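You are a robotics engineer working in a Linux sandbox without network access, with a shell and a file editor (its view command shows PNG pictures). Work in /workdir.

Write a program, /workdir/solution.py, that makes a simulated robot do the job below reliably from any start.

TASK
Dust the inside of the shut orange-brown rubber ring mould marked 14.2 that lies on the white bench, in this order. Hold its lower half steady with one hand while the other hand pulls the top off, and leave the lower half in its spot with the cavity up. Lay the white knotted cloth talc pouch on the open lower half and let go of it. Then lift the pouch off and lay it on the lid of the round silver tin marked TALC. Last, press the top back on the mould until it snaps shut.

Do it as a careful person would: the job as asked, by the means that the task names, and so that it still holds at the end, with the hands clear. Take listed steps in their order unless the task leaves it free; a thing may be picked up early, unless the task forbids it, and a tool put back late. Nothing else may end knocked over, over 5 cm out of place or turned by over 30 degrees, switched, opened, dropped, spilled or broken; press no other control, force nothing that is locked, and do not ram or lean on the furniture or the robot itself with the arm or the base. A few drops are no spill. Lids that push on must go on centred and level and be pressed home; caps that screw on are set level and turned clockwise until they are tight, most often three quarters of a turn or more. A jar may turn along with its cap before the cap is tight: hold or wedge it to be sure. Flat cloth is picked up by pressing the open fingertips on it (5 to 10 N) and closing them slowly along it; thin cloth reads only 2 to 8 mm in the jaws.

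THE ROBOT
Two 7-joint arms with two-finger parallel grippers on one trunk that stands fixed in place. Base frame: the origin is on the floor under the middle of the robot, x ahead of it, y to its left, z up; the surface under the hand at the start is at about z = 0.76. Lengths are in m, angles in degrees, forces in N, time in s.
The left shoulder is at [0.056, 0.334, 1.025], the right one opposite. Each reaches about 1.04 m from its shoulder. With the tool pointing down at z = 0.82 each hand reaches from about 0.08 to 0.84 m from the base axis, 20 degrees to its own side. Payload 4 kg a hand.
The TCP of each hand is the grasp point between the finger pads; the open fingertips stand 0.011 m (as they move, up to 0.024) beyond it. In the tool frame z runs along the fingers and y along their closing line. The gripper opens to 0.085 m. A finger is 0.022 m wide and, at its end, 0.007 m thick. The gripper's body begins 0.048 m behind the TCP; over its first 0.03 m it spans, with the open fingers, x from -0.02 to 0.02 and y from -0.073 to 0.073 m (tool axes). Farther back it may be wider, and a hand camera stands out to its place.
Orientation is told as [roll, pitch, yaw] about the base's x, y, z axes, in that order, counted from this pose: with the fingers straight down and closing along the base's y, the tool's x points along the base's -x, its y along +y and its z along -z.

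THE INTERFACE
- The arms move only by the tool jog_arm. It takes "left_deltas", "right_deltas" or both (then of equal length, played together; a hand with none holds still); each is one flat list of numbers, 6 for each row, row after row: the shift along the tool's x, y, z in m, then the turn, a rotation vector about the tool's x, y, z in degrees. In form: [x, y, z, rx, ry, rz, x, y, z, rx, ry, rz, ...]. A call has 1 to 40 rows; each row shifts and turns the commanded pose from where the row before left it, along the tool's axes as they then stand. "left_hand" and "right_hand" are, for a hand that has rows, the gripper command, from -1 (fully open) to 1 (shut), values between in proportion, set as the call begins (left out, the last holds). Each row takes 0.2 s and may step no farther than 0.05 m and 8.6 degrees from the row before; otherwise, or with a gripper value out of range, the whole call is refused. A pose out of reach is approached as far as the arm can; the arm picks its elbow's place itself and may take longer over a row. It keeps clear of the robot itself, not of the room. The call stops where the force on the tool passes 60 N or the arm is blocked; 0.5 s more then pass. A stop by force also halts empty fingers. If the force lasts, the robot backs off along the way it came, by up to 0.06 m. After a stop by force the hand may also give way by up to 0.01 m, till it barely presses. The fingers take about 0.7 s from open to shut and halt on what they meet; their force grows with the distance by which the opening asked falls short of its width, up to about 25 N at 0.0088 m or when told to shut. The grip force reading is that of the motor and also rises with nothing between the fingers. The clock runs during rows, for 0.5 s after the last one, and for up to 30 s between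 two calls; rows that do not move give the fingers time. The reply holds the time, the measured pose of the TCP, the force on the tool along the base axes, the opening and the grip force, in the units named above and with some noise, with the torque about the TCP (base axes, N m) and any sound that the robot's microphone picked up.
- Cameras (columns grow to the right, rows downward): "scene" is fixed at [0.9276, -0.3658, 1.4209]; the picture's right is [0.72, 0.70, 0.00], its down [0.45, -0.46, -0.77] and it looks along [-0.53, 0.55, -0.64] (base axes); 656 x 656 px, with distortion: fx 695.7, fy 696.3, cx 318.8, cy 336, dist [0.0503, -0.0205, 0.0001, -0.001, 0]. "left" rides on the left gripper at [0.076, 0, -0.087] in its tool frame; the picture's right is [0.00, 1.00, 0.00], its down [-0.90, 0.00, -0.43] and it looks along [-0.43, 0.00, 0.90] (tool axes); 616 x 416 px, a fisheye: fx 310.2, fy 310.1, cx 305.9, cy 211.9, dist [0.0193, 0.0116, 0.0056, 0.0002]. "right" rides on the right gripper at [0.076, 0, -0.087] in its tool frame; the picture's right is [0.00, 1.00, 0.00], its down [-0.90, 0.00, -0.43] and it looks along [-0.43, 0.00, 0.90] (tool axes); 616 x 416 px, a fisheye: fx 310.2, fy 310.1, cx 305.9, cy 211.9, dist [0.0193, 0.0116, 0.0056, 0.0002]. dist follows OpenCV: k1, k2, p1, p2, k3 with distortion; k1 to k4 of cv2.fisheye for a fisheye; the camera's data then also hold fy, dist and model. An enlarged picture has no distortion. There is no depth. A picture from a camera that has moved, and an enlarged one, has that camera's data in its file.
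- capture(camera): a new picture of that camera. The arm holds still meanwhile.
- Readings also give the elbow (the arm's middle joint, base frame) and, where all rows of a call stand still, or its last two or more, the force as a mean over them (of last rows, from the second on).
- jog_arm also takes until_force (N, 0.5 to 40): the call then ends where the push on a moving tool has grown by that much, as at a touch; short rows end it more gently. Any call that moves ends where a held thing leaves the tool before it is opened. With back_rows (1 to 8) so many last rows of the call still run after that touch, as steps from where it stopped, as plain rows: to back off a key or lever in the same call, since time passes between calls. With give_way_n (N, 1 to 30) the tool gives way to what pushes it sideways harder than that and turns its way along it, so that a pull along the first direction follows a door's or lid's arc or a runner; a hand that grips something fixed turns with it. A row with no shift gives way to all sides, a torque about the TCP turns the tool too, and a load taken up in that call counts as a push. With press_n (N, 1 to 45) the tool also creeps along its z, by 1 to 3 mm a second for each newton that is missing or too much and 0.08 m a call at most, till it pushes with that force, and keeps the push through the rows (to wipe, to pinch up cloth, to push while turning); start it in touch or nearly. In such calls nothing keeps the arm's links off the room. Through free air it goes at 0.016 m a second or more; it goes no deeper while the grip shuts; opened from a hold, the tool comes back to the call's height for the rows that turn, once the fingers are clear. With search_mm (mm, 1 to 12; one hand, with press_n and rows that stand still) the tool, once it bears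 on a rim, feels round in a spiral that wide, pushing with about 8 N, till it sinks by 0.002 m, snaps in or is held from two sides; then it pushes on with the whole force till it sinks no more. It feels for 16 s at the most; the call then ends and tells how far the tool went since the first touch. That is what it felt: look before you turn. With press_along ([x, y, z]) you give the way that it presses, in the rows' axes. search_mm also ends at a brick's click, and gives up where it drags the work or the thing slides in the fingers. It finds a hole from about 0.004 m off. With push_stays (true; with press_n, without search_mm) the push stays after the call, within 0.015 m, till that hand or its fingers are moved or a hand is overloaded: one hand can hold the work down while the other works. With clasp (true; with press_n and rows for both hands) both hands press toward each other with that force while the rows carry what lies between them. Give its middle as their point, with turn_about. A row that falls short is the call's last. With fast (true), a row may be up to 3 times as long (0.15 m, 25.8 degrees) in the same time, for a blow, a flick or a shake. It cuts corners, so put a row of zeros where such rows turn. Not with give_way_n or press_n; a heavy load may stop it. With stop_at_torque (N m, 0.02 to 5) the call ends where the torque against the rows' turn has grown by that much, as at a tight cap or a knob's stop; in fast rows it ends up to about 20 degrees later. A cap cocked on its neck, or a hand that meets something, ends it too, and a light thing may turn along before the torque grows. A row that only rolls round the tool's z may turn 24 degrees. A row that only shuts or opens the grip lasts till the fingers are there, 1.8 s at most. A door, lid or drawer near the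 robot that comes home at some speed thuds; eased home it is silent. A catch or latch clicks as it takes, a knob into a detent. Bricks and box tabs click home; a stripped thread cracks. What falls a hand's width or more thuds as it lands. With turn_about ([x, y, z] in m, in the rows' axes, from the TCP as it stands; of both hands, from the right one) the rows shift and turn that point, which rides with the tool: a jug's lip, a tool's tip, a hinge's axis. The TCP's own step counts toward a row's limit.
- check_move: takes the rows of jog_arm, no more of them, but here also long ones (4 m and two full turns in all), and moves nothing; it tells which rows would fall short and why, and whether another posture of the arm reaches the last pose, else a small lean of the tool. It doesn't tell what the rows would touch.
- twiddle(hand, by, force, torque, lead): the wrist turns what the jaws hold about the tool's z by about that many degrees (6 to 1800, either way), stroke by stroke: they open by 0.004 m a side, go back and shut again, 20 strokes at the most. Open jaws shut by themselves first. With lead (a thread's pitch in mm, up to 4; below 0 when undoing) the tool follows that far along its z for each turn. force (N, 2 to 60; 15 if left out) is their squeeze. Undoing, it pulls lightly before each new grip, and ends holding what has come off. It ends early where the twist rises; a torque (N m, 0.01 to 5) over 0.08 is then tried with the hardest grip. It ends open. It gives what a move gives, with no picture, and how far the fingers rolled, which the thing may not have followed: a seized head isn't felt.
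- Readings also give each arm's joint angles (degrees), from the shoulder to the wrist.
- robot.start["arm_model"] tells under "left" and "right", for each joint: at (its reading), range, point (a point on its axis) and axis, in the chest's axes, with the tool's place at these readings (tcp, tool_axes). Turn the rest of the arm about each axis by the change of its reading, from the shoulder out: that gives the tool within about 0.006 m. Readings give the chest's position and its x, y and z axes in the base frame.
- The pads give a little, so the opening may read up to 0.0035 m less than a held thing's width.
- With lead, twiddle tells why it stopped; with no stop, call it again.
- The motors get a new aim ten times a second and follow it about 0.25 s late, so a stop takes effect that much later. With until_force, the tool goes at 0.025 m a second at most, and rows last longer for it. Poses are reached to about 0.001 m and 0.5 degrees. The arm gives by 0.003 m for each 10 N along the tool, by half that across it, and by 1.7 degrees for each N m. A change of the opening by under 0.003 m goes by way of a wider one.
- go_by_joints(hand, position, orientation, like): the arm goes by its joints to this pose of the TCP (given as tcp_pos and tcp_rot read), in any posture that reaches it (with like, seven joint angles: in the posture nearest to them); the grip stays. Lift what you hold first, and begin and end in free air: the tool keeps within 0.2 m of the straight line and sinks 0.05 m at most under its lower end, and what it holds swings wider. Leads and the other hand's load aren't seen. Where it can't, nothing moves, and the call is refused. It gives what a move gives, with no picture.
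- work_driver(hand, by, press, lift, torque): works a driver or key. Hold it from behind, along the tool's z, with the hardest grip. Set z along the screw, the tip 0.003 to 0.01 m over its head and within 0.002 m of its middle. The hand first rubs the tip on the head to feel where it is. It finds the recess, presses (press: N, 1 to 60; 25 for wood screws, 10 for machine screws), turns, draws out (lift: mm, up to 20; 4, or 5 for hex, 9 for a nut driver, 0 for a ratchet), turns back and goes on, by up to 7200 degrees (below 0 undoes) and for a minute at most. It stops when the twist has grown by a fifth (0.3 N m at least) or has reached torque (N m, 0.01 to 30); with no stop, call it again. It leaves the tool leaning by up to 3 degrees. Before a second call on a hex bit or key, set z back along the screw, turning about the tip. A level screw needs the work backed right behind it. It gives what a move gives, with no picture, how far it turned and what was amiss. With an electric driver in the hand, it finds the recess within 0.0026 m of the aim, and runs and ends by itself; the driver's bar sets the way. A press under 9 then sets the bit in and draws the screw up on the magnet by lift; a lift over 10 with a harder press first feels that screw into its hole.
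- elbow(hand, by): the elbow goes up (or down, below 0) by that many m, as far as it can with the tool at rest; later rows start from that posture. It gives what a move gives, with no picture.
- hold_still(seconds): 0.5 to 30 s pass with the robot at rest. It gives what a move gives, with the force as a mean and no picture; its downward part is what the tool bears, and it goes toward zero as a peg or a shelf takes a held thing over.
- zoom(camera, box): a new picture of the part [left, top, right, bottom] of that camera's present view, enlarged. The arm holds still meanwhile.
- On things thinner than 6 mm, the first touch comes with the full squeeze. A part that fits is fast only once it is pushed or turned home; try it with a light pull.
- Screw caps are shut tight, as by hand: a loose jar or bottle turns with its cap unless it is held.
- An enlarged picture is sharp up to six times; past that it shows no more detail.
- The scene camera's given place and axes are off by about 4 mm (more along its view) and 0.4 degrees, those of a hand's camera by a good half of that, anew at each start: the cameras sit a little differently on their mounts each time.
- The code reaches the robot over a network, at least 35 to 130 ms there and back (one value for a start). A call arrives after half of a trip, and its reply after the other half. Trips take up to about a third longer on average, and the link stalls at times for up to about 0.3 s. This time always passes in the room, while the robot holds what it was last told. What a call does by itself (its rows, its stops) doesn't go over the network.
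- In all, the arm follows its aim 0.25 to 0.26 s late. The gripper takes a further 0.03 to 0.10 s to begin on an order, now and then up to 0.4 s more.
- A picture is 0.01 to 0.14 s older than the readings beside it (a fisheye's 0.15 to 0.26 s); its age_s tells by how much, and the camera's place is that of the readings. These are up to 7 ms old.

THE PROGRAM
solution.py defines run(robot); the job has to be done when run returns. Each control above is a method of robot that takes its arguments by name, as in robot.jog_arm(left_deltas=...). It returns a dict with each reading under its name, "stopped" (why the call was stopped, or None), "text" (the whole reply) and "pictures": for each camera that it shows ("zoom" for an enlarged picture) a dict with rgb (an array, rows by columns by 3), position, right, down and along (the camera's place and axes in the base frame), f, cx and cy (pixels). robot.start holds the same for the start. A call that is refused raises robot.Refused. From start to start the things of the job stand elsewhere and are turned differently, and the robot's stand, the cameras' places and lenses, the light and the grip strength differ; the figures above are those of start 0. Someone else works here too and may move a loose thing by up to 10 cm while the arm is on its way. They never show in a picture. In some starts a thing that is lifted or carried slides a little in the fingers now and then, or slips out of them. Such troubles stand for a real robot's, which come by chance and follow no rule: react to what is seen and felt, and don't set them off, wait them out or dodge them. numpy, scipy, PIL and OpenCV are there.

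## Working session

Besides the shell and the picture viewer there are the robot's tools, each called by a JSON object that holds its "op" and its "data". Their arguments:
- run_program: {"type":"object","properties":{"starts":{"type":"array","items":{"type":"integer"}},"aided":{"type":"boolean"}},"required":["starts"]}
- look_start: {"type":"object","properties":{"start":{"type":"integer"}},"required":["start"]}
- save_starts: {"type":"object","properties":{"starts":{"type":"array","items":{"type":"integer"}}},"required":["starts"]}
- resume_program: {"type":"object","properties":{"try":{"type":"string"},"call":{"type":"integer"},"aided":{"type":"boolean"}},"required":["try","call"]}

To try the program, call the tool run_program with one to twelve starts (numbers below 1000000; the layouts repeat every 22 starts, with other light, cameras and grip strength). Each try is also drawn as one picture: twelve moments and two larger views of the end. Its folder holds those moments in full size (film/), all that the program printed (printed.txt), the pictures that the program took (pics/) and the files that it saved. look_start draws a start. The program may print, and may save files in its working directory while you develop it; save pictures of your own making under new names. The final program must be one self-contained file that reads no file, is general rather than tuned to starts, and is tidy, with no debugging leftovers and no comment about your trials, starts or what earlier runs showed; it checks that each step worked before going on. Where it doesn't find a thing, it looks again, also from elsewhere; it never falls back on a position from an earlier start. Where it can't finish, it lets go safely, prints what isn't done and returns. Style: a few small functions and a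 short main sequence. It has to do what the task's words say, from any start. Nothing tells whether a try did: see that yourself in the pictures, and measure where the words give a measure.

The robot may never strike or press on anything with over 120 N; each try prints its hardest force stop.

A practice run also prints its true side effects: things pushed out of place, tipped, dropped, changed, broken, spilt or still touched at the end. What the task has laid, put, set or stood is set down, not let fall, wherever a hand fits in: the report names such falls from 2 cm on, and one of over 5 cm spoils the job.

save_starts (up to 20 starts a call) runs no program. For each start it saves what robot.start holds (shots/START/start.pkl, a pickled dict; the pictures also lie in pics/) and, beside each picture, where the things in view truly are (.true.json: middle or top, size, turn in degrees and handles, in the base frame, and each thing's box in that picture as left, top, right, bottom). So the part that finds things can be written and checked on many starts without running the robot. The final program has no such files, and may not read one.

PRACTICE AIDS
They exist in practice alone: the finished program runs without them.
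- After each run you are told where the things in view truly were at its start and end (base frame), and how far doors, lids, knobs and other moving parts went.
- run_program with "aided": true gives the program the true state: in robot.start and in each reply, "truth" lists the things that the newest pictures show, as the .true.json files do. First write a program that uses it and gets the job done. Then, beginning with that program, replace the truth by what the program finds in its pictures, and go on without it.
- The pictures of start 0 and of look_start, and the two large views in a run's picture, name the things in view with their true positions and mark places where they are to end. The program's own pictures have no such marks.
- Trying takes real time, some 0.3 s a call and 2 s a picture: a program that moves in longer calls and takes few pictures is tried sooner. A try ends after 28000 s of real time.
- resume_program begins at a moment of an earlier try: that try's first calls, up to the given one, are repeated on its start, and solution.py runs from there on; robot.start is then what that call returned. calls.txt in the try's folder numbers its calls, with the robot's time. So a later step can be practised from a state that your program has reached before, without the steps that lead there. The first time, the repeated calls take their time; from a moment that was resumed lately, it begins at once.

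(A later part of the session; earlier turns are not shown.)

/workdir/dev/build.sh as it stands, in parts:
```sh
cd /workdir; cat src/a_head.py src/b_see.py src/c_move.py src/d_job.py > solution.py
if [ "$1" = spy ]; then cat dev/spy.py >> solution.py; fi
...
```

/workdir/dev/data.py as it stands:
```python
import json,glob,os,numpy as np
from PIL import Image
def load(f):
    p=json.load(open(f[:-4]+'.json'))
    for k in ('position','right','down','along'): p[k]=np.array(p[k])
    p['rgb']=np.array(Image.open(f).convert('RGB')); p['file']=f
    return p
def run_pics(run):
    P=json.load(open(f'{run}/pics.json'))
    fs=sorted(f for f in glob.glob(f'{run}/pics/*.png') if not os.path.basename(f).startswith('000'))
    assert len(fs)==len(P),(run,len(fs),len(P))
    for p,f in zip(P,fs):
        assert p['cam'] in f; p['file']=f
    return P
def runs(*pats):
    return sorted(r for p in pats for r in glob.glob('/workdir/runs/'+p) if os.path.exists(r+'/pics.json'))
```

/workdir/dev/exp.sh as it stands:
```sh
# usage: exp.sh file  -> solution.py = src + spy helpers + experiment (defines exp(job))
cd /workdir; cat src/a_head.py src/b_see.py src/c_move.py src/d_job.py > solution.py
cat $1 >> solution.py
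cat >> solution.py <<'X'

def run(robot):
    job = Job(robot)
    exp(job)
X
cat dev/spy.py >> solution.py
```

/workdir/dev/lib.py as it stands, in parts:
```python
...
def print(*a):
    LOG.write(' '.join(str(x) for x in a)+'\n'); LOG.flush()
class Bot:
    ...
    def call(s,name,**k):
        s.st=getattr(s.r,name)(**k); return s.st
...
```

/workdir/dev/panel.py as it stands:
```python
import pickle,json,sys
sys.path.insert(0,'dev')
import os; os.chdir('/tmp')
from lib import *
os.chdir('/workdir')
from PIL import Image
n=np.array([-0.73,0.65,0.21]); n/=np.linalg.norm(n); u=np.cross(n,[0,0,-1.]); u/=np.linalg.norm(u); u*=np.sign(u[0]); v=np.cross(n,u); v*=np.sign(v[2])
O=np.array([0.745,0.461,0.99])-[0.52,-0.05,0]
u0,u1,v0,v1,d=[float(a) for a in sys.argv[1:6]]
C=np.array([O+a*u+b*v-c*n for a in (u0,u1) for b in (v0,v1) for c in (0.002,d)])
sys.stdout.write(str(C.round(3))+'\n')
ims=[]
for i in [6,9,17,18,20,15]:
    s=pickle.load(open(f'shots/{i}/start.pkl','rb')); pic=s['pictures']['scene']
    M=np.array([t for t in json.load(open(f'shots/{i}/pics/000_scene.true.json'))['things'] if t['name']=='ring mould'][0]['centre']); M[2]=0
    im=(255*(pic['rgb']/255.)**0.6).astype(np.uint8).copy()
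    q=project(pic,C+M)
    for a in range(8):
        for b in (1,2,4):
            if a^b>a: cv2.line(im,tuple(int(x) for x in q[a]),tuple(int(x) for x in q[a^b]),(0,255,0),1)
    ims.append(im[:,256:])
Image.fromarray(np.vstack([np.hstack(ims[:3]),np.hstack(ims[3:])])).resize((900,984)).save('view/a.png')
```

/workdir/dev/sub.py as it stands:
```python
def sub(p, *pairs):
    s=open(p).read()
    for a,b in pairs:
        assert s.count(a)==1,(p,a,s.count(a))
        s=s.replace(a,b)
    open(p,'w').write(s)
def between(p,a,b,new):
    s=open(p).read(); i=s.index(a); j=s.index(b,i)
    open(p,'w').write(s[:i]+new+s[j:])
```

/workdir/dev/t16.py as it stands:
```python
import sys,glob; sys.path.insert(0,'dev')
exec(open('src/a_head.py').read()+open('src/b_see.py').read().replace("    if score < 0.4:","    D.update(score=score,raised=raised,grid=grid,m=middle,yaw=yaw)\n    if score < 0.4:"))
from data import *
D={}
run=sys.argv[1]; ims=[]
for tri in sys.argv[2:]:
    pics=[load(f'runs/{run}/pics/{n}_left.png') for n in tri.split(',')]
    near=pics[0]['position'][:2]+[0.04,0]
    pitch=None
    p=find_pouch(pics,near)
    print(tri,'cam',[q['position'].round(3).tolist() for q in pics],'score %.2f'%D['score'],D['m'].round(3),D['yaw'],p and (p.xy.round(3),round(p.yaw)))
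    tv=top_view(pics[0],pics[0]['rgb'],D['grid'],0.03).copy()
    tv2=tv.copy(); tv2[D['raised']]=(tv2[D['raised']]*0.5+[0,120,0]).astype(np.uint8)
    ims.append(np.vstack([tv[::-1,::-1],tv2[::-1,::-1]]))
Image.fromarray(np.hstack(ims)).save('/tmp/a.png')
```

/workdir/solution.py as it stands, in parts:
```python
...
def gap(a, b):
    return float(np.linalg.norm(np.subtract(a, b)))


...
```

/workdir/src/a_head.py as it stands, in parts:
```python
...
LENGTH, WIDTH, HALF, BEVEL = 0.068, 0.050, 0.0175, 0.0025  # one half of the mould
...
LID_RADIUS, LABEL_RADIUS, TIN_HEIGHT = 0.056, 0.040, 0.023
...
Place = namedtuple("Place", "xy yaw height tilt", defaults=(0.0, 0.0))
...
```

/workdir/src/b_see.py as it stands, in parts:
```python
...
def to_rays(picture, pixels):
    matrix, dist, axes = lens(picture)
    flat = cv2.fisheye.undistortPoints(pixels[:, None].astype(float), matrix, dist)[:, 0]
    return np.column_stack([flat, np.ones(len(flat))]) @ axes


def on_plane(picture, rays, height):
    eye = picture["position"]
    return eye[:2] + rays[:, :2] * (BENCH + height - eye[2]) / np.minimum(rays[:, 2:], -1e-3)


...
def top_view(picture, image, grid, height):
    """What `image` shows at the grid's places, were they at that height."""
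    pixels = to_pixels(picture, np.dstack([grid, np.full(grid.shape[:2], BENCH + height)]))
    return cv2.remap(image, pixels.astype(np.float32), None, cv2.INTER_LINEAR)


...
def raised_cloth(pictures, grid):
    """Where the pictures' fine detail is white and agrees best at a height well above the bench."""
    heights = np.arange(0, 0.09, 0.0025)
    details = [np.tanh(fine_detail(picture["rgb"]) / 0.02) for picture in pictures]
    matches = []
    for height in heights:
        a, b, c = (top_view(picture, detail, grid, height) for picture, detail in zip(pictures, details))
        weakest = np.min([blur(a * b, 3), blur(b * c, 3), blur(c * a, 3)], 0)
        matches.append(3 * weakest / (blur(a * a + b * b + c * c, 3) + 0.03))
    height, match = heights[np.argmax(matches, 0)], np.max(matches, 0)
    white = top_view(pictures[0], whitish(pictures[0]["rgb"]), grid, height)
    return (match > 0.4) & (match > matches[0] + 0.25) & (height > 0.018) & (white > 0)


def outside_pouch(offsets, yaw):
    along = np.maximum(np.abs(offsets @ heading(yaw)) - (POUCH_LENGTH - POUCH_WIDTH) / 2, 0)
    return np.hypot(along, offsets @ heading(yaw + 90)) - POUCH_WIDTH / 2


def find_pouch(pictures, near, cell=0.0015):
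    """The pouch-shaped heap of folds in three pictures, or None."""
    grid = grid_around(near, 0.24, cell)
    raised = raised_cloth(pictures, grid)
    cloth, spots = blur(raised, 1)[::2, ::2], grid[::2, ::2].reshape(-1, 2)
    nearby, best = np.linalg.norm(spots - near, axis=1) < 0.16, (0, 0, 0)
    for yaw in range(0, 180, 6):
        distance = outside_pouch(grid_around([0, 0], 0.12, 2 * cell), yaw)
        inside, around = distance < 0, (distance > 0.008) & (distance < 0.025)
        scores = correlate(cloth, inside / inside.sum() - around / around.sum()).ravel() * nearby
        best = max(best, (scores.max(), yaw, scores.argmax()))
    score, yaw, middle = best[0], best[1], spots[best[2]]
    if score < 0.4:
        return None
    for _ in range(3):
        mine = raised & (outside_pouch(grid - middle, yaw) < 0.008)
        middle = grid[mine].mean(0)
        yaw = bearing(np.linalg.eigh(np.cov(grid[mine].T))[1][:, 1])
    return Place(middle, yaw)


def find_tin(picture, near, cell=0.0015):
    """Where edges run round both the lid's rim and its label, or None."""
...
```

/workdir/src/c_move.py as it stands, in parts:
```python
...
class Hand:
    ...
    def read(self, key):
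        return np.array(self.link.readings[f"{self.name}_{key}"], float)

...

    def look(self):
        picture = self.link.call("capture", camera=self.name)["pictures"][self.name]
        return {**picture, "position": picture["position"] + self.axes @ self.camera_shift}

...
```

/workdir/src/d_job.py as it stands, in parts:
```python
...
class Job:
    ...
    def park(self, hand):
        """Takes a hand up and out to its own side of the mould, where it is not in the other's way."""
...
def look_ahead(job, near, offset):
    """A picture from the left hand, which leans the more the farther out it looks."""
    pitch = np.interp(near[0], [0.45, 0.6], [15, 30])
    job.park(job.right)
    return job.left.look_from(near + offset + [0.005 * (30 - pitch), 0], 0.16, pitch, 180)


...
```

View /tmp/a.png

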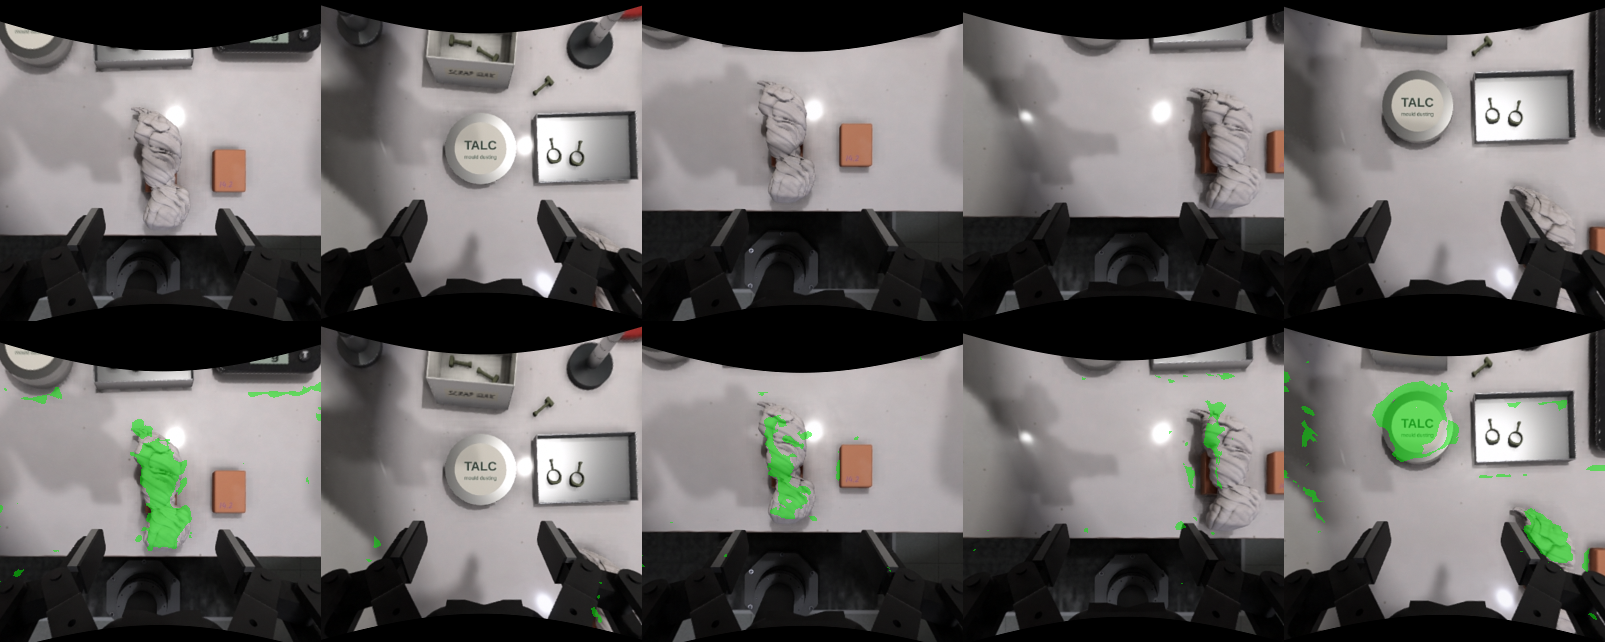

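View /tmp/b.png

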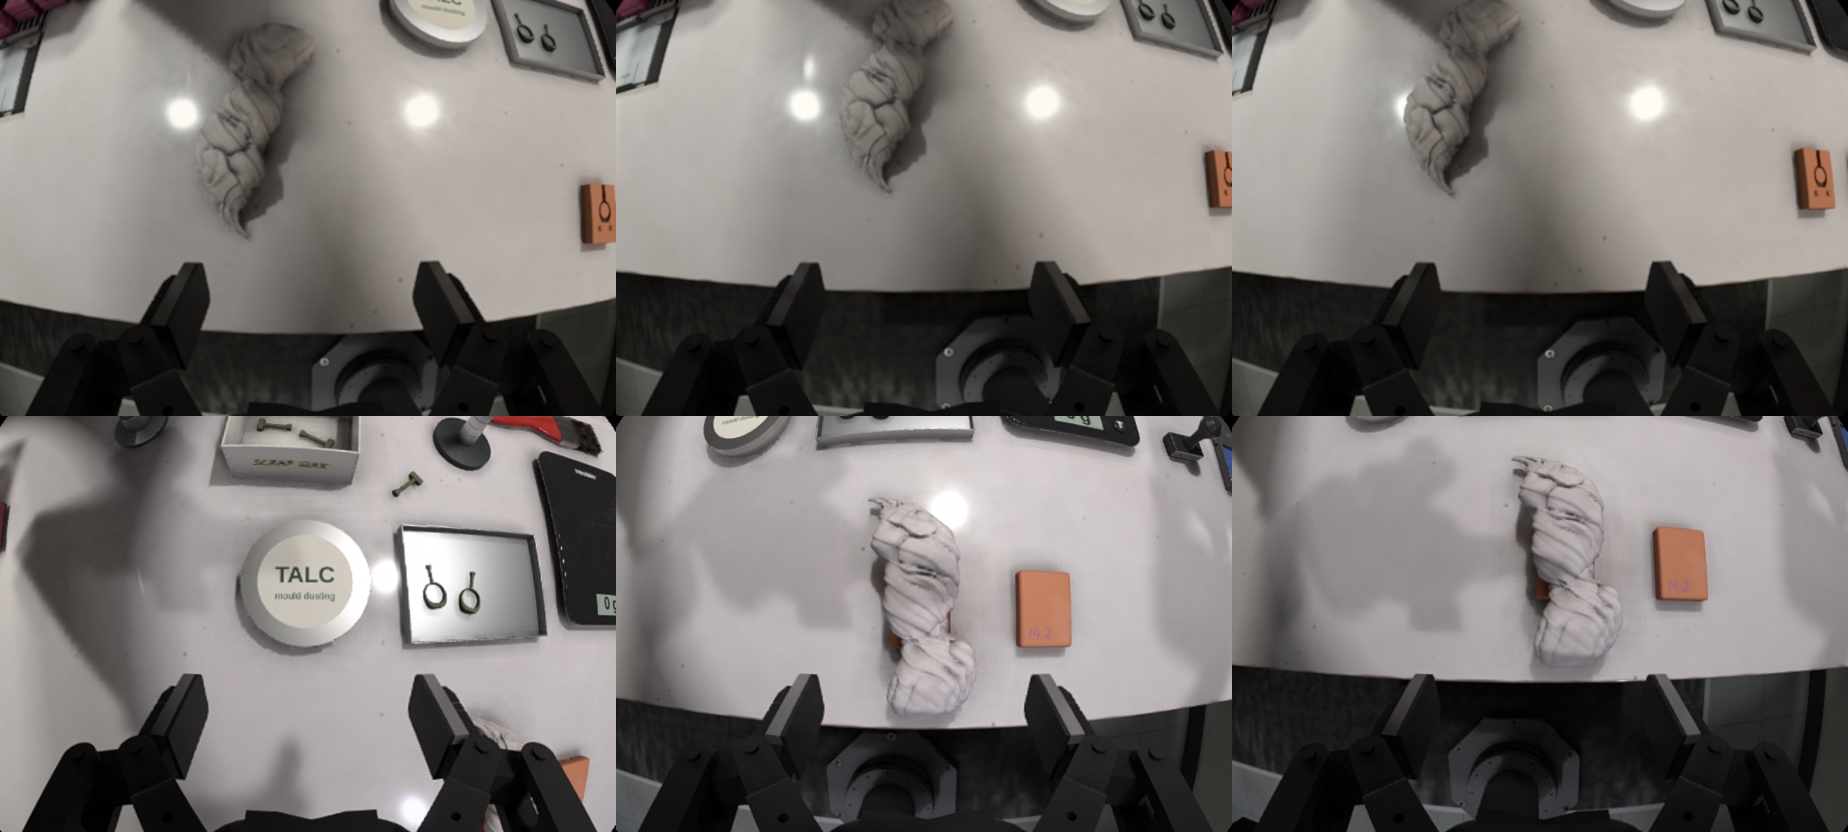

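```bash
cd /workdir && python3 dev/t16.py 038_start2013 091,093,096; cat > dev/t17.py <<'X'
import sys,glob; sys.path.insert(0,'dev')
exec(open('src/a_head.py').read()+open('src/b_see.py').read())
from data import *
def epi(a,b):
    s=cv2.SIFT_create(contrastThreshold=0.01)
    ka,da=s.detectAndCompute(cv2.cvtColor(a['rgb'],cv2.COLOR_RGB2GRAY)[:250],None); kb,db=s.detectAndCompute(cv2.cvtColor(b['rgb'],cv2.COLOR_RGB2GRAY)[:250],None)
    m=[x for x,y in cv2.BFMatcher().knnMatch(da,db,k=2) if x.distance<0.6*y.distance]
    pa=np.array([ka[x.queryIdx].pt for x in m]); pb=np.array([kb[x.trainIdx].pt for x in m])
    A,B=on_plane(a,to_rays(a,pa),0.03),on_plane(b,to_rays(b,pb),0.03)
    base=(b['position']-a['position'])[:2]; n=np.array([-base[1],base[0]])/np.linalg.norm(base)
    ok=np.linalg.norm(A-B,axis=1)<0.012
    return '%5.2f(%d)'%(1000*np.median((B-A)[ok]@n),ok.sum())
if __name__=='__main__':
  for run,tris in (('038_start2011','057,059,061 064,066,068 071,073,075 078,080,082'),('038_start2013','054,056,058 061,063,065 080,082,084 091,093,096 098,100,103')):
    for tri in tris.split():
        P=[load(f'runs/{run}/pics/{n}_left.png') for n in tri.split(',')]
        print(run,tri,'cross-baseline error mm: ab',epi(P[0],P[1]),'bc',epi(P[1],P[2]),'ca',epi(P[2],P[0]),[p['age_s'] for p in P])
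X
python3 dev/t17.py; sed -n 40,90p runs/038_start2013/calls.txt | tr '\n' ';'
```

```text
091,093,096 cam [[0.544, -0.102, 1.033], [0.504, -0.077, 1.034], [0.503, -0.125, 1.032]] score 0.27 [ 0.545 -0.123] 150 None
038_start2011 057,059,061 cross-baseline error mm: ab  0.08(79) bc  0.23(69) ca  0.61(75) [0.208, 0.199, 0.218]
038_start2011 064,066,068 cross-baseline error mm: ab -0.96(82) bc -0.23(63) ca -1.97(80) [0.229, 0.204, 0.226]
038_start2011 071,073,075 cross-baseline error mm: ab  0.61(73) bc -0.41(80) ca -0.21(54) [0.2, 0.219, 0.214]
038_start2011 078,080,082 cross-baseline error mm: ab -0.68(90) bc -0.27(95) ca -0.92(79) [0.208, 0.23, 0.219]
038_start2013 054,056,058 cross-baseline error mm: ab  0.33(61) bc  0.54(77) ca -0.11(45) [0.199, 0.195, 0.181]
038_start2013 061,063,065 cross-baseline error mm: ab -1.44(62) bc  0.32(57) ca -0.42(48) [0.178, 0.181, 0.2]
038_start2013 080,082,084 cross-baseline error mm: ab -0.43(34) bc -0.30(37) ca  0.65(28) [0.194, 0.18, 0.21]
038_start2013 091,093,096 cross-baseline error mm: ab -0.56(31) bc  1.60(40) ca  0.97(24) [0.202, 0.178, 0.207]
038_start2013 098,100,103 cross-baseline error mm: ab -0.49(72) bc  0.02(102) ca  0.18(64) [0.198, 0.194, 0.19]
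40 65.6 s capture;41 67.1 s jog_arm;42 67.2 s capture;43 71.0 s jog_arm;44 72.6 s jog_arm;45 72.6 s capture;46 73.8 s jog_arm;47 73.9 s capture;48 75.0 s jog_arm;49 75.1 s capture;50 79.2 s jog_arm;51 79.3 s capture;52 80.6 s jog_arm;53 80.7 s capture;54 81.8 s jog_arm;55 81.9 s capture;56 85.8 s jog_arm;57 89.8 s jog_arm;58 91.9 s jog_arm;59 93.7 s jog_arm;60 96.6 s jog_arm;61 98.0 s jog_arm;62 101.6 s jog_arm;63 102.9 s jog_arm;64 104.3 s jog_arm;65 105.5 s jog_arm;66 105.5 s capture;67 106.7 s jog_arm;68 106.7 s capture;69 107.9 s jog_arm;70 108.0 s capture;71 112.2 s jog_arm;72 112.2 s capture;73 113.5 s jog_arm;74 113.6 s capture;75 116.2 s jog_arm;76 116.3 s capture;77 117.5 s jog_arm;78 117.5 s capture;79 118.7 s jog_arm;80 118.7 s capture;81 122.5 s jog_arm;82 122.6 s capture;83 123.8 s jog_arm;84 123.8 s capture;85 125.0 s jog_arm;86 125.0 s capture;87 129.0 s jog_arm;88 129.1 s capture;89 130.2 s jog_arm;90 130.3 s capture;
```

```bash
cd /workdir && cat > dev/e8.py <<'X'

def exp(job):
    L = job.left
    job.lower = Place(np.array([0.57, -0.1]), 0, HALF)
    job.park(job.right); job.park(L)
    for near in ([0.6, 0.22], [0.72, 0.05], [0.62, 0.25], [0.7, 0.1], [0.58, 0.1], [0.66, 0.26], [0.74, 0.0], [0.6, 0.2]):
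        for offset in [[-0.04, 0], [-0.08, 0.025], [-0.08, -0.025]]:
            look_ahead(job, np.array(near), offset)
            job.link.call('hold_still', seconds=0.6)
            L.look()
X
bash dev/exp.sh dev/e8.py
```

```text
(no output)
```

{"op": "run_program", "data": {"starts": [2011], "aided": true}}

```text
start 2011: the program ran to its end; ended at 81 s after 97 calls; force stops 0; side effects: none; picture: runs/039_start2011/film.png
truly, at the start (base frame, m): ring mould middle [0.57, -0.1, 0.77], turned -90.0 degrees; talc pouch middle [0.667, 0.291, 0.778]; talc tin lid middle [0.795, 0.1, 0.778], turned -90.0 degrees; mould top middle [0.57, -0.1, 0.786], turned -90.0 degrees; power switch middle [0.745, 0.372, 0.964], turned to 90.0 degrees (shut 0.0, open 90.0); wax ring middle [0.791, -0.06, 0.767], turned -104.0 degrees; steel ring tray middle [0.8, -0.07, 0.768], turned -88.0 degrees; wax ring middle [0.796, -0.019, 0.767], turned -82.0 degrees; bench scale tare button middle [0.784, -0.325, 0.779], slid to -0.0 (shut 0.0, open 0.002); bench scale middle [0.87, -0.27, 0.769], turned -90.0 degrees; talc tin middle [0.795, 0.1, 0.771], turned -90.0 degrees; stop key middle [0.856, 0.475, 0.989], slid to -0.0 (shut 0.0, open 0.002)
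truly, at the end (base frame, m): ring mould middle [0.57, -0.1, 0.77], turned -90.0 degrees; talc pouch middle [0.667, 0.291, 0.778]; talc tin lid middle [0.795, 0.1, 0.778], turned -90.0 degrees; rubber stamp middle [0.79, -0.44, 0.796], turned -84.0 degrees; mould top middle [0.57, -0.1, 0.786], turned -90.0 degrees; power switch middle [0.745, 0.372, 0.964], turned to 90.0 degrees (shut 0.0, open 90.0); ink pad middle [0.82, -0.58, 0.768], turned -90.0 degrees; talc tin middle [0.795, 0.1, 0.771], turned -90.0 degrees; bench scale tare button middle [0.784, -0.325, 0.779], slid to -0.0 (shut 0.0, open 0.002); wax ring middle [0.796, -0.019, 0.767], turned -82.0 degrees; wax ring middle [0.791, -0.06, 0.767], turned -104.0 degrees; steel ring tray middle [0.8, -0.07, 0.768], turned -88.0 degrees
truly, parts that move: power switch turns from 0 (shut) to 90 (open) degrees: 90 at the start, 90 to 90 on the way, 90 at the end; bench scale tare button slides from 0 (shut) to 2 (open) mm: -0 at the start, -0 to -0 on the way, -0 at the end; stop key slides from 0 (shut) to 2 (open) mm: -0 at the start, -0 to -0 on the way, -0 at the end; top unit drawer slides from 0 (shut) to 370 (open) mm: -0 at the start, -0 to -0 on the way, -0 at the end; start key slides from 0 (shut) to 2 (open) mm: -0 at the start, -0 to -0 on the way, -0 at the end; third program key slides from 0 (shut) to 2 (open) mm: -0 at the start, -0 to -0 on the way, -0 at the end; second program key slides from 0 (shut) to 2 (open) mm: -0 at the start, -0 to -0 on the way, -0 at the end; first program key slides from 0 (shut) to 2 (open) mm: -0 at the start, -0 to -0 on the way, -0 at the end
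```

```bash
cd /workdir && cp dev/final_v2.py solution.py; cat > dev/t18.py <<'X'
import sys; sys.path.insert(0,'dev')
from t17 import *
P=[load(p['file']) for p in run_pics('runs/039_start2011')]
for i in range(0,len(P),6):
    for k in (0,1):
        Q=P[i+k:i+6:2]
        print('first' if k==0 else 'later',epi(Q[0],Q[1]),epi(Q[1],Q[2]),epi(Q[2],Q[0]),end=' | ')
    print('moved mm',[round(1000*gap(P[j]['position'],P[j+1]['position']),1) for j in range(i,i+6,2)],'deg',[round(np.degrees(gap(P[j]['along'],P[j+1]['along'])),2) for j in range(i,i+6,2)])
X
python3 dev/t18.py
```

```text
first  0.24(77)  0.02(75) -0.01(80) | later -0.25(69) -0.24(64) -0.18(73) | moved mm [0.2, 0.9, 0.1] deg [np.float64(0.04), np.float64(0.46), np.float64(0.03)]
first -0.11(60)  0.38(71) -0.69(64) | later -0.47(54) -0.84(68) -0.45(54) | moved mm [0.2, 0.3, 0.1] deg [np.float64(0.04), np.float64(0.04), np.float64(0.01)]
first -0.24(82) -0.61(80) -0.66(67) | later -0.50(90) -0.65(77) -0.31(64) | moved mm [0.7, 0.9, 0.1] deg [np.float64(0.02), np.float64(0.03), np.float64(0.03)]
first -0.21(62)  0.51(84) -0.31(65) | later -0.28(68) -0.20(95) -0.38(56) | moved mm [0.4, 0.2, 0.2] deg [np.float64(0.05), np.float64(0.0), np.float64(0.04)]
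first -0.10(69) -0.36(77)  0.05(71) | later -0.60(63) -0.59(80) -0.15(56) | moved mm [0.2, 0.2, 0.1] deg [np.float64(0.03), np.float64(0.04), np.float64(0.02)]
first -0.94(93) -0.67(108) -1.88(106) | later -0.21(98) -0.43(113) -0.57(90) | moved mm [0.3, 0.3, 0.2] deg [np.float64(0.03), np.float64(0.03), np.float64(0.02)]
first -0.00(74) -0.10(77) -0.69(81) | later -0.22(83) -0.10(74) -0.44(68) | moved mm [0.3, 0.2, 0.1] deg [np.float64(0.04), np.float64(0.04), np.float64(0.01)]
first -1.57(54) -0.93(65) -0.07(65) | later -0.75(66) -0.61(80) -0.13(68) | moved mm [0.1, 0.2, 0.2] deg [np.float64(0.02), np.float64(0.02), np.float64(0.03)]
```

```bash
cd /workdir && for r in runs/*; do n=$(ls $r/pics 2>/dev/null | grep -c left.png); [ $n -gt 3 ] && echo -n "$r:$n "; done; echo; cat > dev/t19.py <<'X'
import sys,glob,pickle; sys.path.insert(0,'dev')
src=open('src/a_head.py').read()+open('src/b_see.py').read()
src=src.replace("    if score < 0.4:","    D.update(score=score,raised=raised,grid=grid)\n    if score < 0.15:").replace("    white = top_view(pictures[0], whitish","    D.update(height=height)\n    white = top_view(pictures[0], whitish")
exec(src)
from data import *
from multiprocessing import Pool
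cv2.setNumThreads(1)
D={}
def triples(r):
    fs=sorted(glob.glob(r+'/pics/*_left.png'))[1:]
    sets=[fs[0::2],fs[1::2]] if '039_' in r else [fs]
    for fs in sets:
        pos=[np.array(json.load(open(f[:-4]+'.json'))['position'][:2]) for f in fs]
        for i in range(len(fs)-2):
            if gap(pos[i+1]-pos[i],[-0.04,0.025])<0.008 and gap(pos[i+2]-pos[i+1],[0,-0.05])<0.008: yield fs[i:i+3]
def one(fs):
    pics=[load(f) for f in fs]; near=pics[0]['position'][:2]+[0.04,0]
    p=find_pouch(pics,near); t=find_tin(pics[0],near)
    s=f"{fs[0][18:].replace('/pics','')[:-9]} near {near.round(2)} score {D['score']:.2f}"
    if p:
        mine=D['raised']&(outside_pouch(D['grid']-p.xy,p.yaw)<0.008)
        sd=np.sqrt(np.linalg.eigvalsh(np.cov(D['grid'][mine].T)))
        s+=f" at {p.xy.round(3)} yaw {p.yaw%180:3.0f} h {(1000*np.percentile(D['height'][mine],[25,50,75])).round()} sd {(1000*sd).round()}"
        if t and gap(t.xy,p.xy)<0.05: s+=' TIN'
    return s,D['score']
if __name__=='__main__':
    J=[t for r in sorted(glob.glob('/workdir/runs/03[6-9]*')+glob.glob('/workdir/runs/04*')) for t in triples(r)]
    for s,sc in Pool(2).map(one,J):
        if sc>=0.15: print(s)
X
time python3 dev/t19.py
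```

```text
runs/036_start2000:18 runs/036_start2002:18 runs/038_start2006:18 runs/038_start2007:18 runs/038_start2008:18 runs/038_start2009:18 runs/038_start2010:21 runs/038_start2011:40 runs/038_start2012:18 runs/038_start2013:84 runs/039_start2011:49 
start2000/054 near [0.57 0.08] score 0.75 at [0.533 0.145] yaw   9 h [28. 32. 38.] sd [16. 45.]
start2000/061 near [0.57 0.15] score 0.81 at [0.526 0.147] yaw 175 h [28. 32. 35.] sd [17. 48.]
start2000/080 near [ 0.56 -0.1 ] score 0.70 at [ 0.519 -0.102] yaw   7 h [48. 50. 52.] sd [16. 46.]
start2000/091 near [ 0.56 -0.1 ] score 0.74 at [ 0.525 -0.101] yaw  13 h [42. 48. 52.] sd [17. 49.]
start2000/110 near [0.75 0.1 ] score 0.65 at [0.74  0.106] yaw  43 h [50. 58. 60.] sd [17. 47.]
start2002/059 near [0.57 0.13] score 0.80 at [0.509 0.228] yaw  57 h [25. 28. 32.] sd [16. 53.]
start2002/066 near [0.55 0.23] score 0.87 at [0.505 0.222] yaw  59 h [25. 32. 35.] sd [18. 51.]
start2002/085 near [ 0.56 -0.05] score 0.72 at [ 0.52  -0.047] yaw 173 h [42. 48. 52.] sd [16. 49.]
start2002/096 near [ 0.56 -0.05] score 0.73 at [ 0.518 -0.049] yaw 174 h [42. 48. 52.] sd [17. 51.]
start2002/115 near [0.75 0.15] score 0.74 at [0.735 0.151] yaw  43 h [50. 55. 60.] sd [16. 50.]
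start2006/056 near [0.55 0.08] score 0.87 at [0.454 0.022] yaw 158 h [32. 35. 40.] sd [17. 50.]
start2006/063 near [0.53 0.02] score 0.80 at [0.453 0.022] yaw 163 h [32. 38. 40.] sd [17. 49.]
start2006/082 near [ 0.53 -0.1 ] score 0.72 at [ 0.477 -0.1  ] yaw  11 h [50. 55. 58.] sd [17. 47.]
start2006/093 near [ 0.54 -0.1 ] score 0.73 at [ 0.478 -0.099] yaw  13 h [48. 52. 58.] sd [17. 48.]
start2006/112 near [0.69 0.1 ] score 0.67 at [0.688 0.111] yaw  43 h [52. 60. 65.] sd [17. 49.]
start2007/065 near [0.57 0.03] score 0.79 at [0.473 0.033] yaw  82 h [28. 35. 38.] sd [18. 45.]
start2007/072 near [0.54 0.04] score 0.82 at [0.472 0.026] yaw  85 h [30. 38. 42.] sd [18. 47.]
start2007/091 near [ 0.56 -0.15] score 0.76 at [ 0.516 -0.144] yaw   8 h [45. 50. 55.] sd [16. 46.]
start2007/102 near [ 0.56 -0.14] score 0.79 at [ 0.525 -0.145] yaw 180 h [45. 52. 58.] sd [17. 50.]
start2007/121 near [0.74 0.05] score 0.82 at [0.734 0.067] yaw  48 h [52. 60. 65.] sd [16. 50.]
start2008/052 near [0.57 0.08] score 0.82 at [0.562 0.122] yaw  38 h [25. 30. 35.] sd [17. 49.]
start2008/059 near [0.58 0.12] score 0.82 at [0.562 0.12 ] yaw  39 h [28. 32. 35.] sd [17. 51.]
start2008/078 near [ 0.56 -0.1 ] score 0.74 at [ 0.517 -0.102] yaw   2 h [42. 48. 52.] sd [17. 48.]
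start2008/089 near [ 0.56 -0.1 ] score 0.77 at [ 0.516 -0.098] yaw   7 h [40. 45. 50.] sd [17. 47.]
start2008/108 near [0.74 0.1 ] score 0.81 at [0.744 0.109] yaw  42 h [40. 45. 50.] sd [16. 53.]
start2009/058 near [0.59 0.08] score 0.53 at [0.579 0.262] yaw  49 h [30. 35. 38.] sd [17. 45.]
start2009/065 near [0.59 0.26] score 0.71 at [0.585 0.259] yaw  62 h [30. 35. 38.] sd [18. 48.]
start2009/084 near [ 0.58 -0.1 ] score 0.67 at [ 0.575 -0.102] yaw   3 h [50. 52. 58.] sd [15. 45.]
start2009/095 near [ 0.59 -0.1 ] score 0.71 at [ 0.574 -0.1  ] yaw   3 h [50. 52. 58.] sd [15. 48.]
start2009/114 near [0.8 0.1] score 0.63 at [0.795 0.108] yaw  43 h [52. 60. 62.] sd [17. 46.]
start2010/078 near [0.57 0.08] score 0.18 at [0.616 0.294] yaw  41 h [30. 38. 40.] sd [14. 28.]
start2010/085 near [0.57 0.24] score 0.73 at [0.556 0.304] yaw 170 h [32. 38. 40.] sd [16. 48.]
start2010/092 near [0.58 0.3 ] score 0.78 at [0.559 0.31 ] yaw 178 h [32. 40. 45.] sd [17. 50.]
start2010/111 near [ 0.56 -0.1 ] score 0.72 at [ 0.531 -0.099] yaw 179 h [50. 55. 60.] sd [17. 49.]
start2010/122 near [ 0.56 -0.1 ] score 0.74 at [ 0.53  -0.097] yaw   0 h [50. 55. 58.] sd [17. 47.]
start2010/140 near [0.75 0.1 ] score 0.69 at [0.743 0.107] yaw  45 h [52. 58. 62.] sd [17. 45.]
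start2011/064 near [0.6  0.24] score 0.26 at [0.637 0.289] yaw 161 h [30. 32. 35.] sd [13. 47.]
start2011/071 near [0.71 0.06] score 0.56 at [0.802 0.1  ] yaw 155 h [22. 25. 25.] sd [18. 34.] TIN
start2011/078 near [0.8 0.1] score 0.45 at [0.795 0.09 ] yaw 108 h [22. 25. 25.] sd [17. 35.] TIN
start2011/093 near [0.79 0.09] score 0.43 at [0.793 0.096] yaw 104 h [22. 22. 25.] sd [17. 33.] TIN
start2011/107 near [0.79 0.09] score 0.47 at [0.797 0.091] yaw 111 h [22. 25. 25.] sd [17. 34.] TIN
start2011/122 near [0.8  0.09] score 0.48 at [0.794 0.094] yaw 110 h [22. 22. 25.] sd [16. 33.] TIN
start2011/136 near [0.8  0.09] score 0.51 at [0.794 0.089] yaw 109 h [25. 25. 28.] sd [17. 39.] TIN
start2011/151 near [0.79 0.09] score 0.53 at [0.793 0.09 ] yaw 101 h [22. 25. 28.] sd [17. 40.] TIN
start2011/165 near [0.79 0.09] score 0.52 at [0.795 0.089] yaw 105 h [22. 25. 25.] sd [17. 40.] TIN
start2011/178 near [0.8  0.09] score 0.52 at [0.794 0.092] yaw 102 h [22. 22. 25.] sd [17. 38.] TIN
start2011/191 near [0.79 0.09] score 0.52 at [0.794 0.089] yaw 106 h [22. 25. 25.] sd [17. 39.] TIN
start2011/205 near [0.8  0.09] score 0.49 at [0.796 0.091] yaw 102 h [25. 25. 28.] sd [18. 39.] TIN
start2012/052 near [0.57 0.08] score 0.85 at [0.491 0.085] yaw  96 h [28. 35. 38.] sd [17. 47.]
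start2012/059 near [0.54 0.09] score 0.88 at [0.492 0.081] yaw  91 h [28. 32. 38.] sd [18. 49.]
start2012/078 near [ 0.56 -0.1 ] score 0.75 at [ 0.527 -0.099] yaw   5 h [42. 50. 52.] sd [17. 49.]
start2012/089 near [ 0.56 -0.1 ] score 0.78 at [ 0.525 -0.1  ] yaw   6 h [42. 48. 52.] sd [17. 49.]
start2012/108 near [0.74 0.1 ] score 0.74 at [0.739 0.112] yaw  46 h [48. 55. 60.] sd [17. 47.]
start2013/054 near [0.59 0.08] score 0.79 at [0.634 0.095] yaw  52 h [28. 32. 38.] sd [17. 48.]
start2013/061 near [0.63 0.09] score 0.79 at [0.637 0.093] yaw  53 h [28. 32. 38.] sd [17. 49.]
start2013/080 near [ 0.58 -0.1 ] score 0.74 at [ 0.568 -0.1  ] yaw   9 h [45. 50. 55.] sd [16. 48.]
start2013/091 near [ 0.58 -0.1 ] score 0.27 at [ 0.529 -0.111] yaw 160 h [38. 42. 48.] sd [17. 37.]
start2013/098 near [0.59 0.08] score 0.31 at [ 0.582 -0.106] yaw  14 h [42. 48. 50.] sd [16. 51.]
start2013/112 near [0.71 0.06] score 0.51 at [0.803 0.099] yaw 156 h [20. 22. 22.] sd [18. 33.] TIN
start2013/118 near [0.8 0.1] score 0.44 at [0.792 0.097] yaw  67 h [20. 22. 22.] sd [16. 29.] TIN
start2013/130 near [0.79 0.1 ] score 0.41 at [0.79  0.097] yaw  59 h [20. 22. 22.] sd [17. 29.] TIN
start2013/147 near [0.79 0.1 ] score 0.45 at [0.798 0.092] yaw 109 h [22. 25. 25.] sd [17. 33.] TIN
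start2013/158 near [0.8  0.09] score 0.41 at [0.791 0.103] yaw  55 h [22. 25. 28.] sd [17. 33.] TIN
start2013/174 near [0.79 0.1 ] score 0.43 at [0.789 0.099] yaw  56 h [20. 22. 25.] sd [17. 29.] TIN
start2013/188 near [0.79 0.1 ] score 0.41 at [0.788 0.099] yaw  51 h [20. 20. 22.] sd [16. 28.] TIN
start2013/204 near [0.79 0.1 ] score 0.44 at [0.79  0.098] yaw  55 h [22. 22. 25.] sd [17. 30.] TIN
start2013/213 near [0.8 0.1] score 0.43 at [0.79  0.098] yaw  56 h [22. 22. 22.] sd [16. 29.] TIN
start2013/230 near [0.79 0.1 ] score 0.40 at [0.791 0.099] yaw  43 h [20. 22. 22.] sd [17. 30.] TIN
start2013/245 near [0.79 0.1 ] score 0.33 at [0.786 0.093] yaw  36 h [22. 22. 25.] sd [16. 28.] TIN
start2013/251 near [0.59 0.08] score 0.35 at [ 0.581 -0.102] yaw  12 h [42. 48. 50.] sd [15. 53.]
start2013/264 near [0.71 0.06] score 0.50 at [0.803 0.107] yaw 176 h [22. 22. 25.] sd [18. 33.] TIN
start2013/271 near [0.8 0.1] score 0.27 at [0.778 0.089] yaw  38 h [20. 20. 22.] sd [15. 27.] TIN
start2013/277 near [ 0.69 -0.1 ] score 0.66 at [ 0.592 -0.099] yaw  13 h [42. 50. 52.] sd [17. 39.]
start2013/283 near [ 0.6 -0.1] score 0.76 at [ 0.573 -0.101] yaw   9 h [48. 52. 55.] sd [16. 50.]
start2013/300 near [0.8 0.1] score 0.68 at [0.783 0.102] yaw  42 h [50. 55. 58.] sd [17. 47.]
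start2011/004 near [0.6  0.22] score 0.81 at [0.668 0.286] yaw 165 h [30. 35. 38.] sd [16. 54.]
start2011/017 near [0.72 0.05] score 0.47 at [0.796 0.106] yaw  71 h [20. 20. 22.] sd [14. 36.] TIN
start2011/031 near [0.62 0.25] score 0.84 at [0.664 0.284] yaw 163 h [28. 32. 38.] sd [16. 53.]
start2011/045 near [0.7 0.1] score 0.49 at [0.804 0.111] yaw 172 h [22. 22. 25.] sd [18. 30.] TIN
start2011/058 near [0.59 0.1 ] score 0.22 at [0.633 0.296] yaw 143 h [30. 35. 38.] sd [17. 41.]
start2011/072 near [0.66 0.26] score 0.63 at [0.657 0.285] yaw 163 h [30. 35. 38.] sd [17. 53.]
start2011/085 near [ 0.74 -0.  ] score 0.46 at [0.814 0.107] yaw 118 h [20. 22. 25.] sd [18. 34.] TIN
start2011/099 near [0.6 0.2] score 0.72 at [0.67  0.288] yaw 164 h [30. 32. 38.] sd [14. 52.]
start2011/006 near [0.6  0.22] score 0.84 at [0.67  0.287] yaw 165 h [28. 32. 38.] sd [16. 54.]
start2011/020 near [0.72 0.05] score 0.53 at [0.804 0.099] yaw 159 h [22. 22. 25.] sd [19. 33.] TIN
start2011/033 near [0.62 0.25] score 0.85 at [0.666 0.284] yaw 163 h [30. 35. 38.] sd [16. 53.]
start2011/047 near [0.7 0.1] score 0.49 at [0.805 0.107] yaw 163 h [22. 25. 25.] sd [18. 31.] TIN
start2011/060 near [0.59 0.1 ] score 0.22 at [0.634 0.298] yaw 147 h [30. 35. 38.] sd [16. 42.]
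start2011/074 near [0.66 0.26] score 0.78 at [0.663 0.288] yaw 163 h [30. 35. 38.] sd [17. 53.]
start2011/088 near [ 0.74 -0.  ] score 0.46 at [0.816 0.106] yaw 125 h [22. 22. 25.] sd [19. 34.] TIN
start2011/101 near [0.6 0.2] score 0.80 at [0.667 0.287] yaw 164 h [30. 35. 38.] sd [15. 53.]
real	1m54.465s
user	3m35.454s
sys	0m3.694s
```

```bash
cd /workdir && python3 - <<'X'
exec(open('dev/sub.py').read())
sub('src/b_see.py',("""    raised = raised_cloth(pictures, grid)
""","""    raised, bare_tin = raised_cloth(pictures, grid), find_tin(pictures[0], near)
    if bare_tin:  # its lid is pale and raised too
        raised &= np.linalg.norm(grid - bare_tin.xy, axis=2) > LID_RADIUS + 0.01
"""),("    if score < 0.4:","    if score < 0.45:"))
sub('src/c_move.py',("""    def look(self):
""","""    def look(self):
        self.link.call("hold_still", seconds=0.6)  # a picture is older than its readings: the arm must be at rest
"""))
X
sed -i 's/score < 0.4:"/score < 0.45:"/' dev/t19.py; sed -i "s#'/workdir/runs/03\[6-9\]\*'#'/workdir/runs/'+sys.argv[1]#; s#+glob.glob('/workdir/runs/04\*')##" dev/t19.py; python3 dev/t19.py '03[89]_start201[13]'; mkdir -p view; python3 dev/panel.py -0.125 0.125 -0.085 0.1 0.09
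```

```text
start2011/064 near [0.6  0.24] score 0.26 at [0.637 0.289] yaw 161 h [30. 32. 35.] sd [13. 47.]
start2011/071 near [0.71 0.06] score 0.22 at [0.701 0.279] yaw 168 h [32. 38. 40.] sd [13. 47.]
start2011/078 near [0.8 0.1] score 0.38 at [0.705 0.279] yaw 109 h [28. 32. 40.] sd [17. 24.]
start2011/093 near [0.79 0.09] score 0.36 at [0.7   0.278] yaw 117 h [30. 32. 40.] sd [18. 24.]
start2011/107 near [0.79 0.09] score 0.37 at [0.703 0.279] yaw 128 h [30. 32. 40.] sd [18. 25.]
start2011/122 near [0.8  0.09] score 0.31 at [0.704 0.28 ] yaw 133 h [28. 32. 38.] sd [18. 23.]
start2011/136 near [0.8  0.09] score 0.34 at [0.7   0.277] yaw 139 h [28. 30. 40.] sd [17. 24.]
start2011/151 near [0.79 0.09] score 0.34 at [0.704 0.279] yaw  98 h [30. 35. 42.] sd [16. 28.]
start2011/165 near [0.79 0.09] score 0.34 at [0.699 0.279] yaw 123 h [28. 32. 38.] sd [18. 27.]
start2011/178 near [0.8  0.09] score 0.32 at [0.699 0.278] yaw 125 h [30. 32. 40.] sd [17. 23.]
start2011/191 near [0.79 0.09] score 0.36 at [0.699 0.276] yaw 137 h [30. 32. 40.] sd [18. 25.]
start2011/205 near [0.8  0.09] score 0.34 at [0.702 0.28 ] yaw 117 h [30. 32. 40.] sd [18. 25.]
start2013/054 near [0.59 0.08] score 0.79 at [0.634 0.095] yaw  52 h [28. 32. 38.] sd [17. 48.]
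start2013/061 near [0.63 0.09] score 0.79 at [0.637 0.093] yaw  53 h [28. 32. 38.] sd [17. 49.]
start2013/080 near [ 0.58 -0.1 ] score 0.74 at [ 0.568 -0.1  ] yaw   9 h [45. 50. 55.] sd [16. 48.]
start2013/091 near [ 0.58 -0.1 ] score 0.27 at [ 0.529 -0.111] yaw 160 h [38. 42. 48.] sd [17. 37.]
start2013/098 near [0.59 0.08] score 0.31 at [ 0.582 -0.106] yaw  14 h [42. 48. 50.] sd [16. 51.]
start2013/112 near [0.71 0.06] score 0.39 at [ 0.624 -0.1  ] yaw  47 h [38. 45. 50.] sd [12. 28.]
start2013/118 near [0.8 0.1] score 0.17 at [0.891 0.293] yaw  80 h [25. 32. 52.] sd [16. 31.]
start2013/130 near [0.79 0.1 ] score 0.21 at [0.888 0.29 ] yaw  73 h [28. 40. 60.] sd [14. 33.]
start2013/158 near [0.8  0.09] score 0.19 at [0.886 0.292] yaw  92 h [30. 38. 50.] sd [15. 33.]
start2013/174 near [0.79 0.1 ] score 0.16 at [0.887 0.301] yaw  81 h [28. 38. 52.] sd [16. 33.]
start2013/188 near [0.79 0.1 ] score 0.17 at [0.891 0.302] yaw  69 h [28. 38. 50.] sd [14. 27.]
start2013/204 near [0.79 0.1 ] score 0.18 at [0.886 0.298] yaw  61 h [28. 38. 55.] sd [15. 30.]
start2013/213 near [0.8 0.1] score 0.17 at [0.884 0.281] yaw  85 h [30. 48. 65.] sd [16. 34.]
start2013/251 near [0.59 0.08] score 0.35 at [ 0.581 -0.102] yaw  12 h [42. 48. 50.] sd [15. 53.]
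start2013/264 near [0.71 0.06] score 0.44 at [ 0.62  -0.102] yaw  46 h [38. 48. 52.] sd [14. 30.]
start2013/277 near [ 0.69 -0.1 ] score 0.66 at [ 0.592 -0.099] yaw  13 h [42. 50. 52.] sd [17. 39.]
start2013/283 near [ 0.6 -0.1] score 0.76 at [ 0.573 -0.101] yaw   9 h [48. 52. 55.] sd [16. 50.]
start2013/300 near [0.8 0.1] score 0.68 at [0.783 0.102] yaw  42 h [50. 55. 58.] sd [17. 47.]
start2011/004 near [0.6  0.22] score 0.81 at [0.668 0.286] yaw 165 h [30. 35. 38.] sd [16. 54.]
start2011/017 near [0.72 0.05] score 0.15 at [0.709 0.27 ] yaw 174 h [28. 35. 40.] sd [10. 42.]
start2011/031 near [0.62 0.25] score 0.84 at [0.664 0.284] yaw 163 h [28. 32. 38.] sd [16. 53.]
start2011/045 near [0.7 0.1] score 0.32 at [0.664 0.295] yaw 158 h [28. 32. 35.] sd [16. 50.]
start2011/058 near [0.59 0.1 ] score 0.22 at [0.633 0.296] yaw 143 h [30. 35. 38.] sd [17. 41.]
start2011/072 near [0.66 0.26] score 0.63 at [0.657 0.285] yaw 163 h [30. 35. 38.] sd [17. 53.]
start2011/099 near [0.6 0.2] score 0.72 at [0.67  0.288] yaw 164 h [30. 32. 38.] sd [14. 52.]
start2011/006 near [0.6  0.22] score 0.84 at [0.67  0.287] yaw 165 h [28. 32. 38.] sd [16. 54.]
start2011/020 near [0.72 0.05] score 0.16 at [0.708 0.269] yaw   6 h [28. 35. 38.] sd [12. 40.]
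start2011/033 near [0.62 0.25] score 0.85 at [0.666 0.284] yaw 163 h [30. 35. 38.] sd [16. 53.]
start2011/047 near [0.7 0.1] score 0.33 at [0.667 0.294] yaw 159 h [28. 32. 38.] sd [17. 51.]
start2011/060 near [0.59 0.1 ] score 0.22 at [0.634 0.298] yaw 147 h [30. 35. 38.] sd [16. 42.]
start2011/074 near [0.66 0.26] score 0.78 at [0.663 0.288] yaw 163 h [30. 35. 38.] sd [17. 53.]
start2011/101 near [0.6 0.2] score 0.80 at [0.667 0.287] yaw 164 h [30. 35. 38.] sd [15. 53.]
[[0.13  0.428 0.906]
 [0.194 0.371 0.888]
 [0.159 0.402 1.087]
 [0.223 0.345 1.069]
 [0.296 0.615 0.906]
 [0.361 0.558 0.888]
 [0.325 0.589 1.087]
 [0.39  0.532 1.069]]
```

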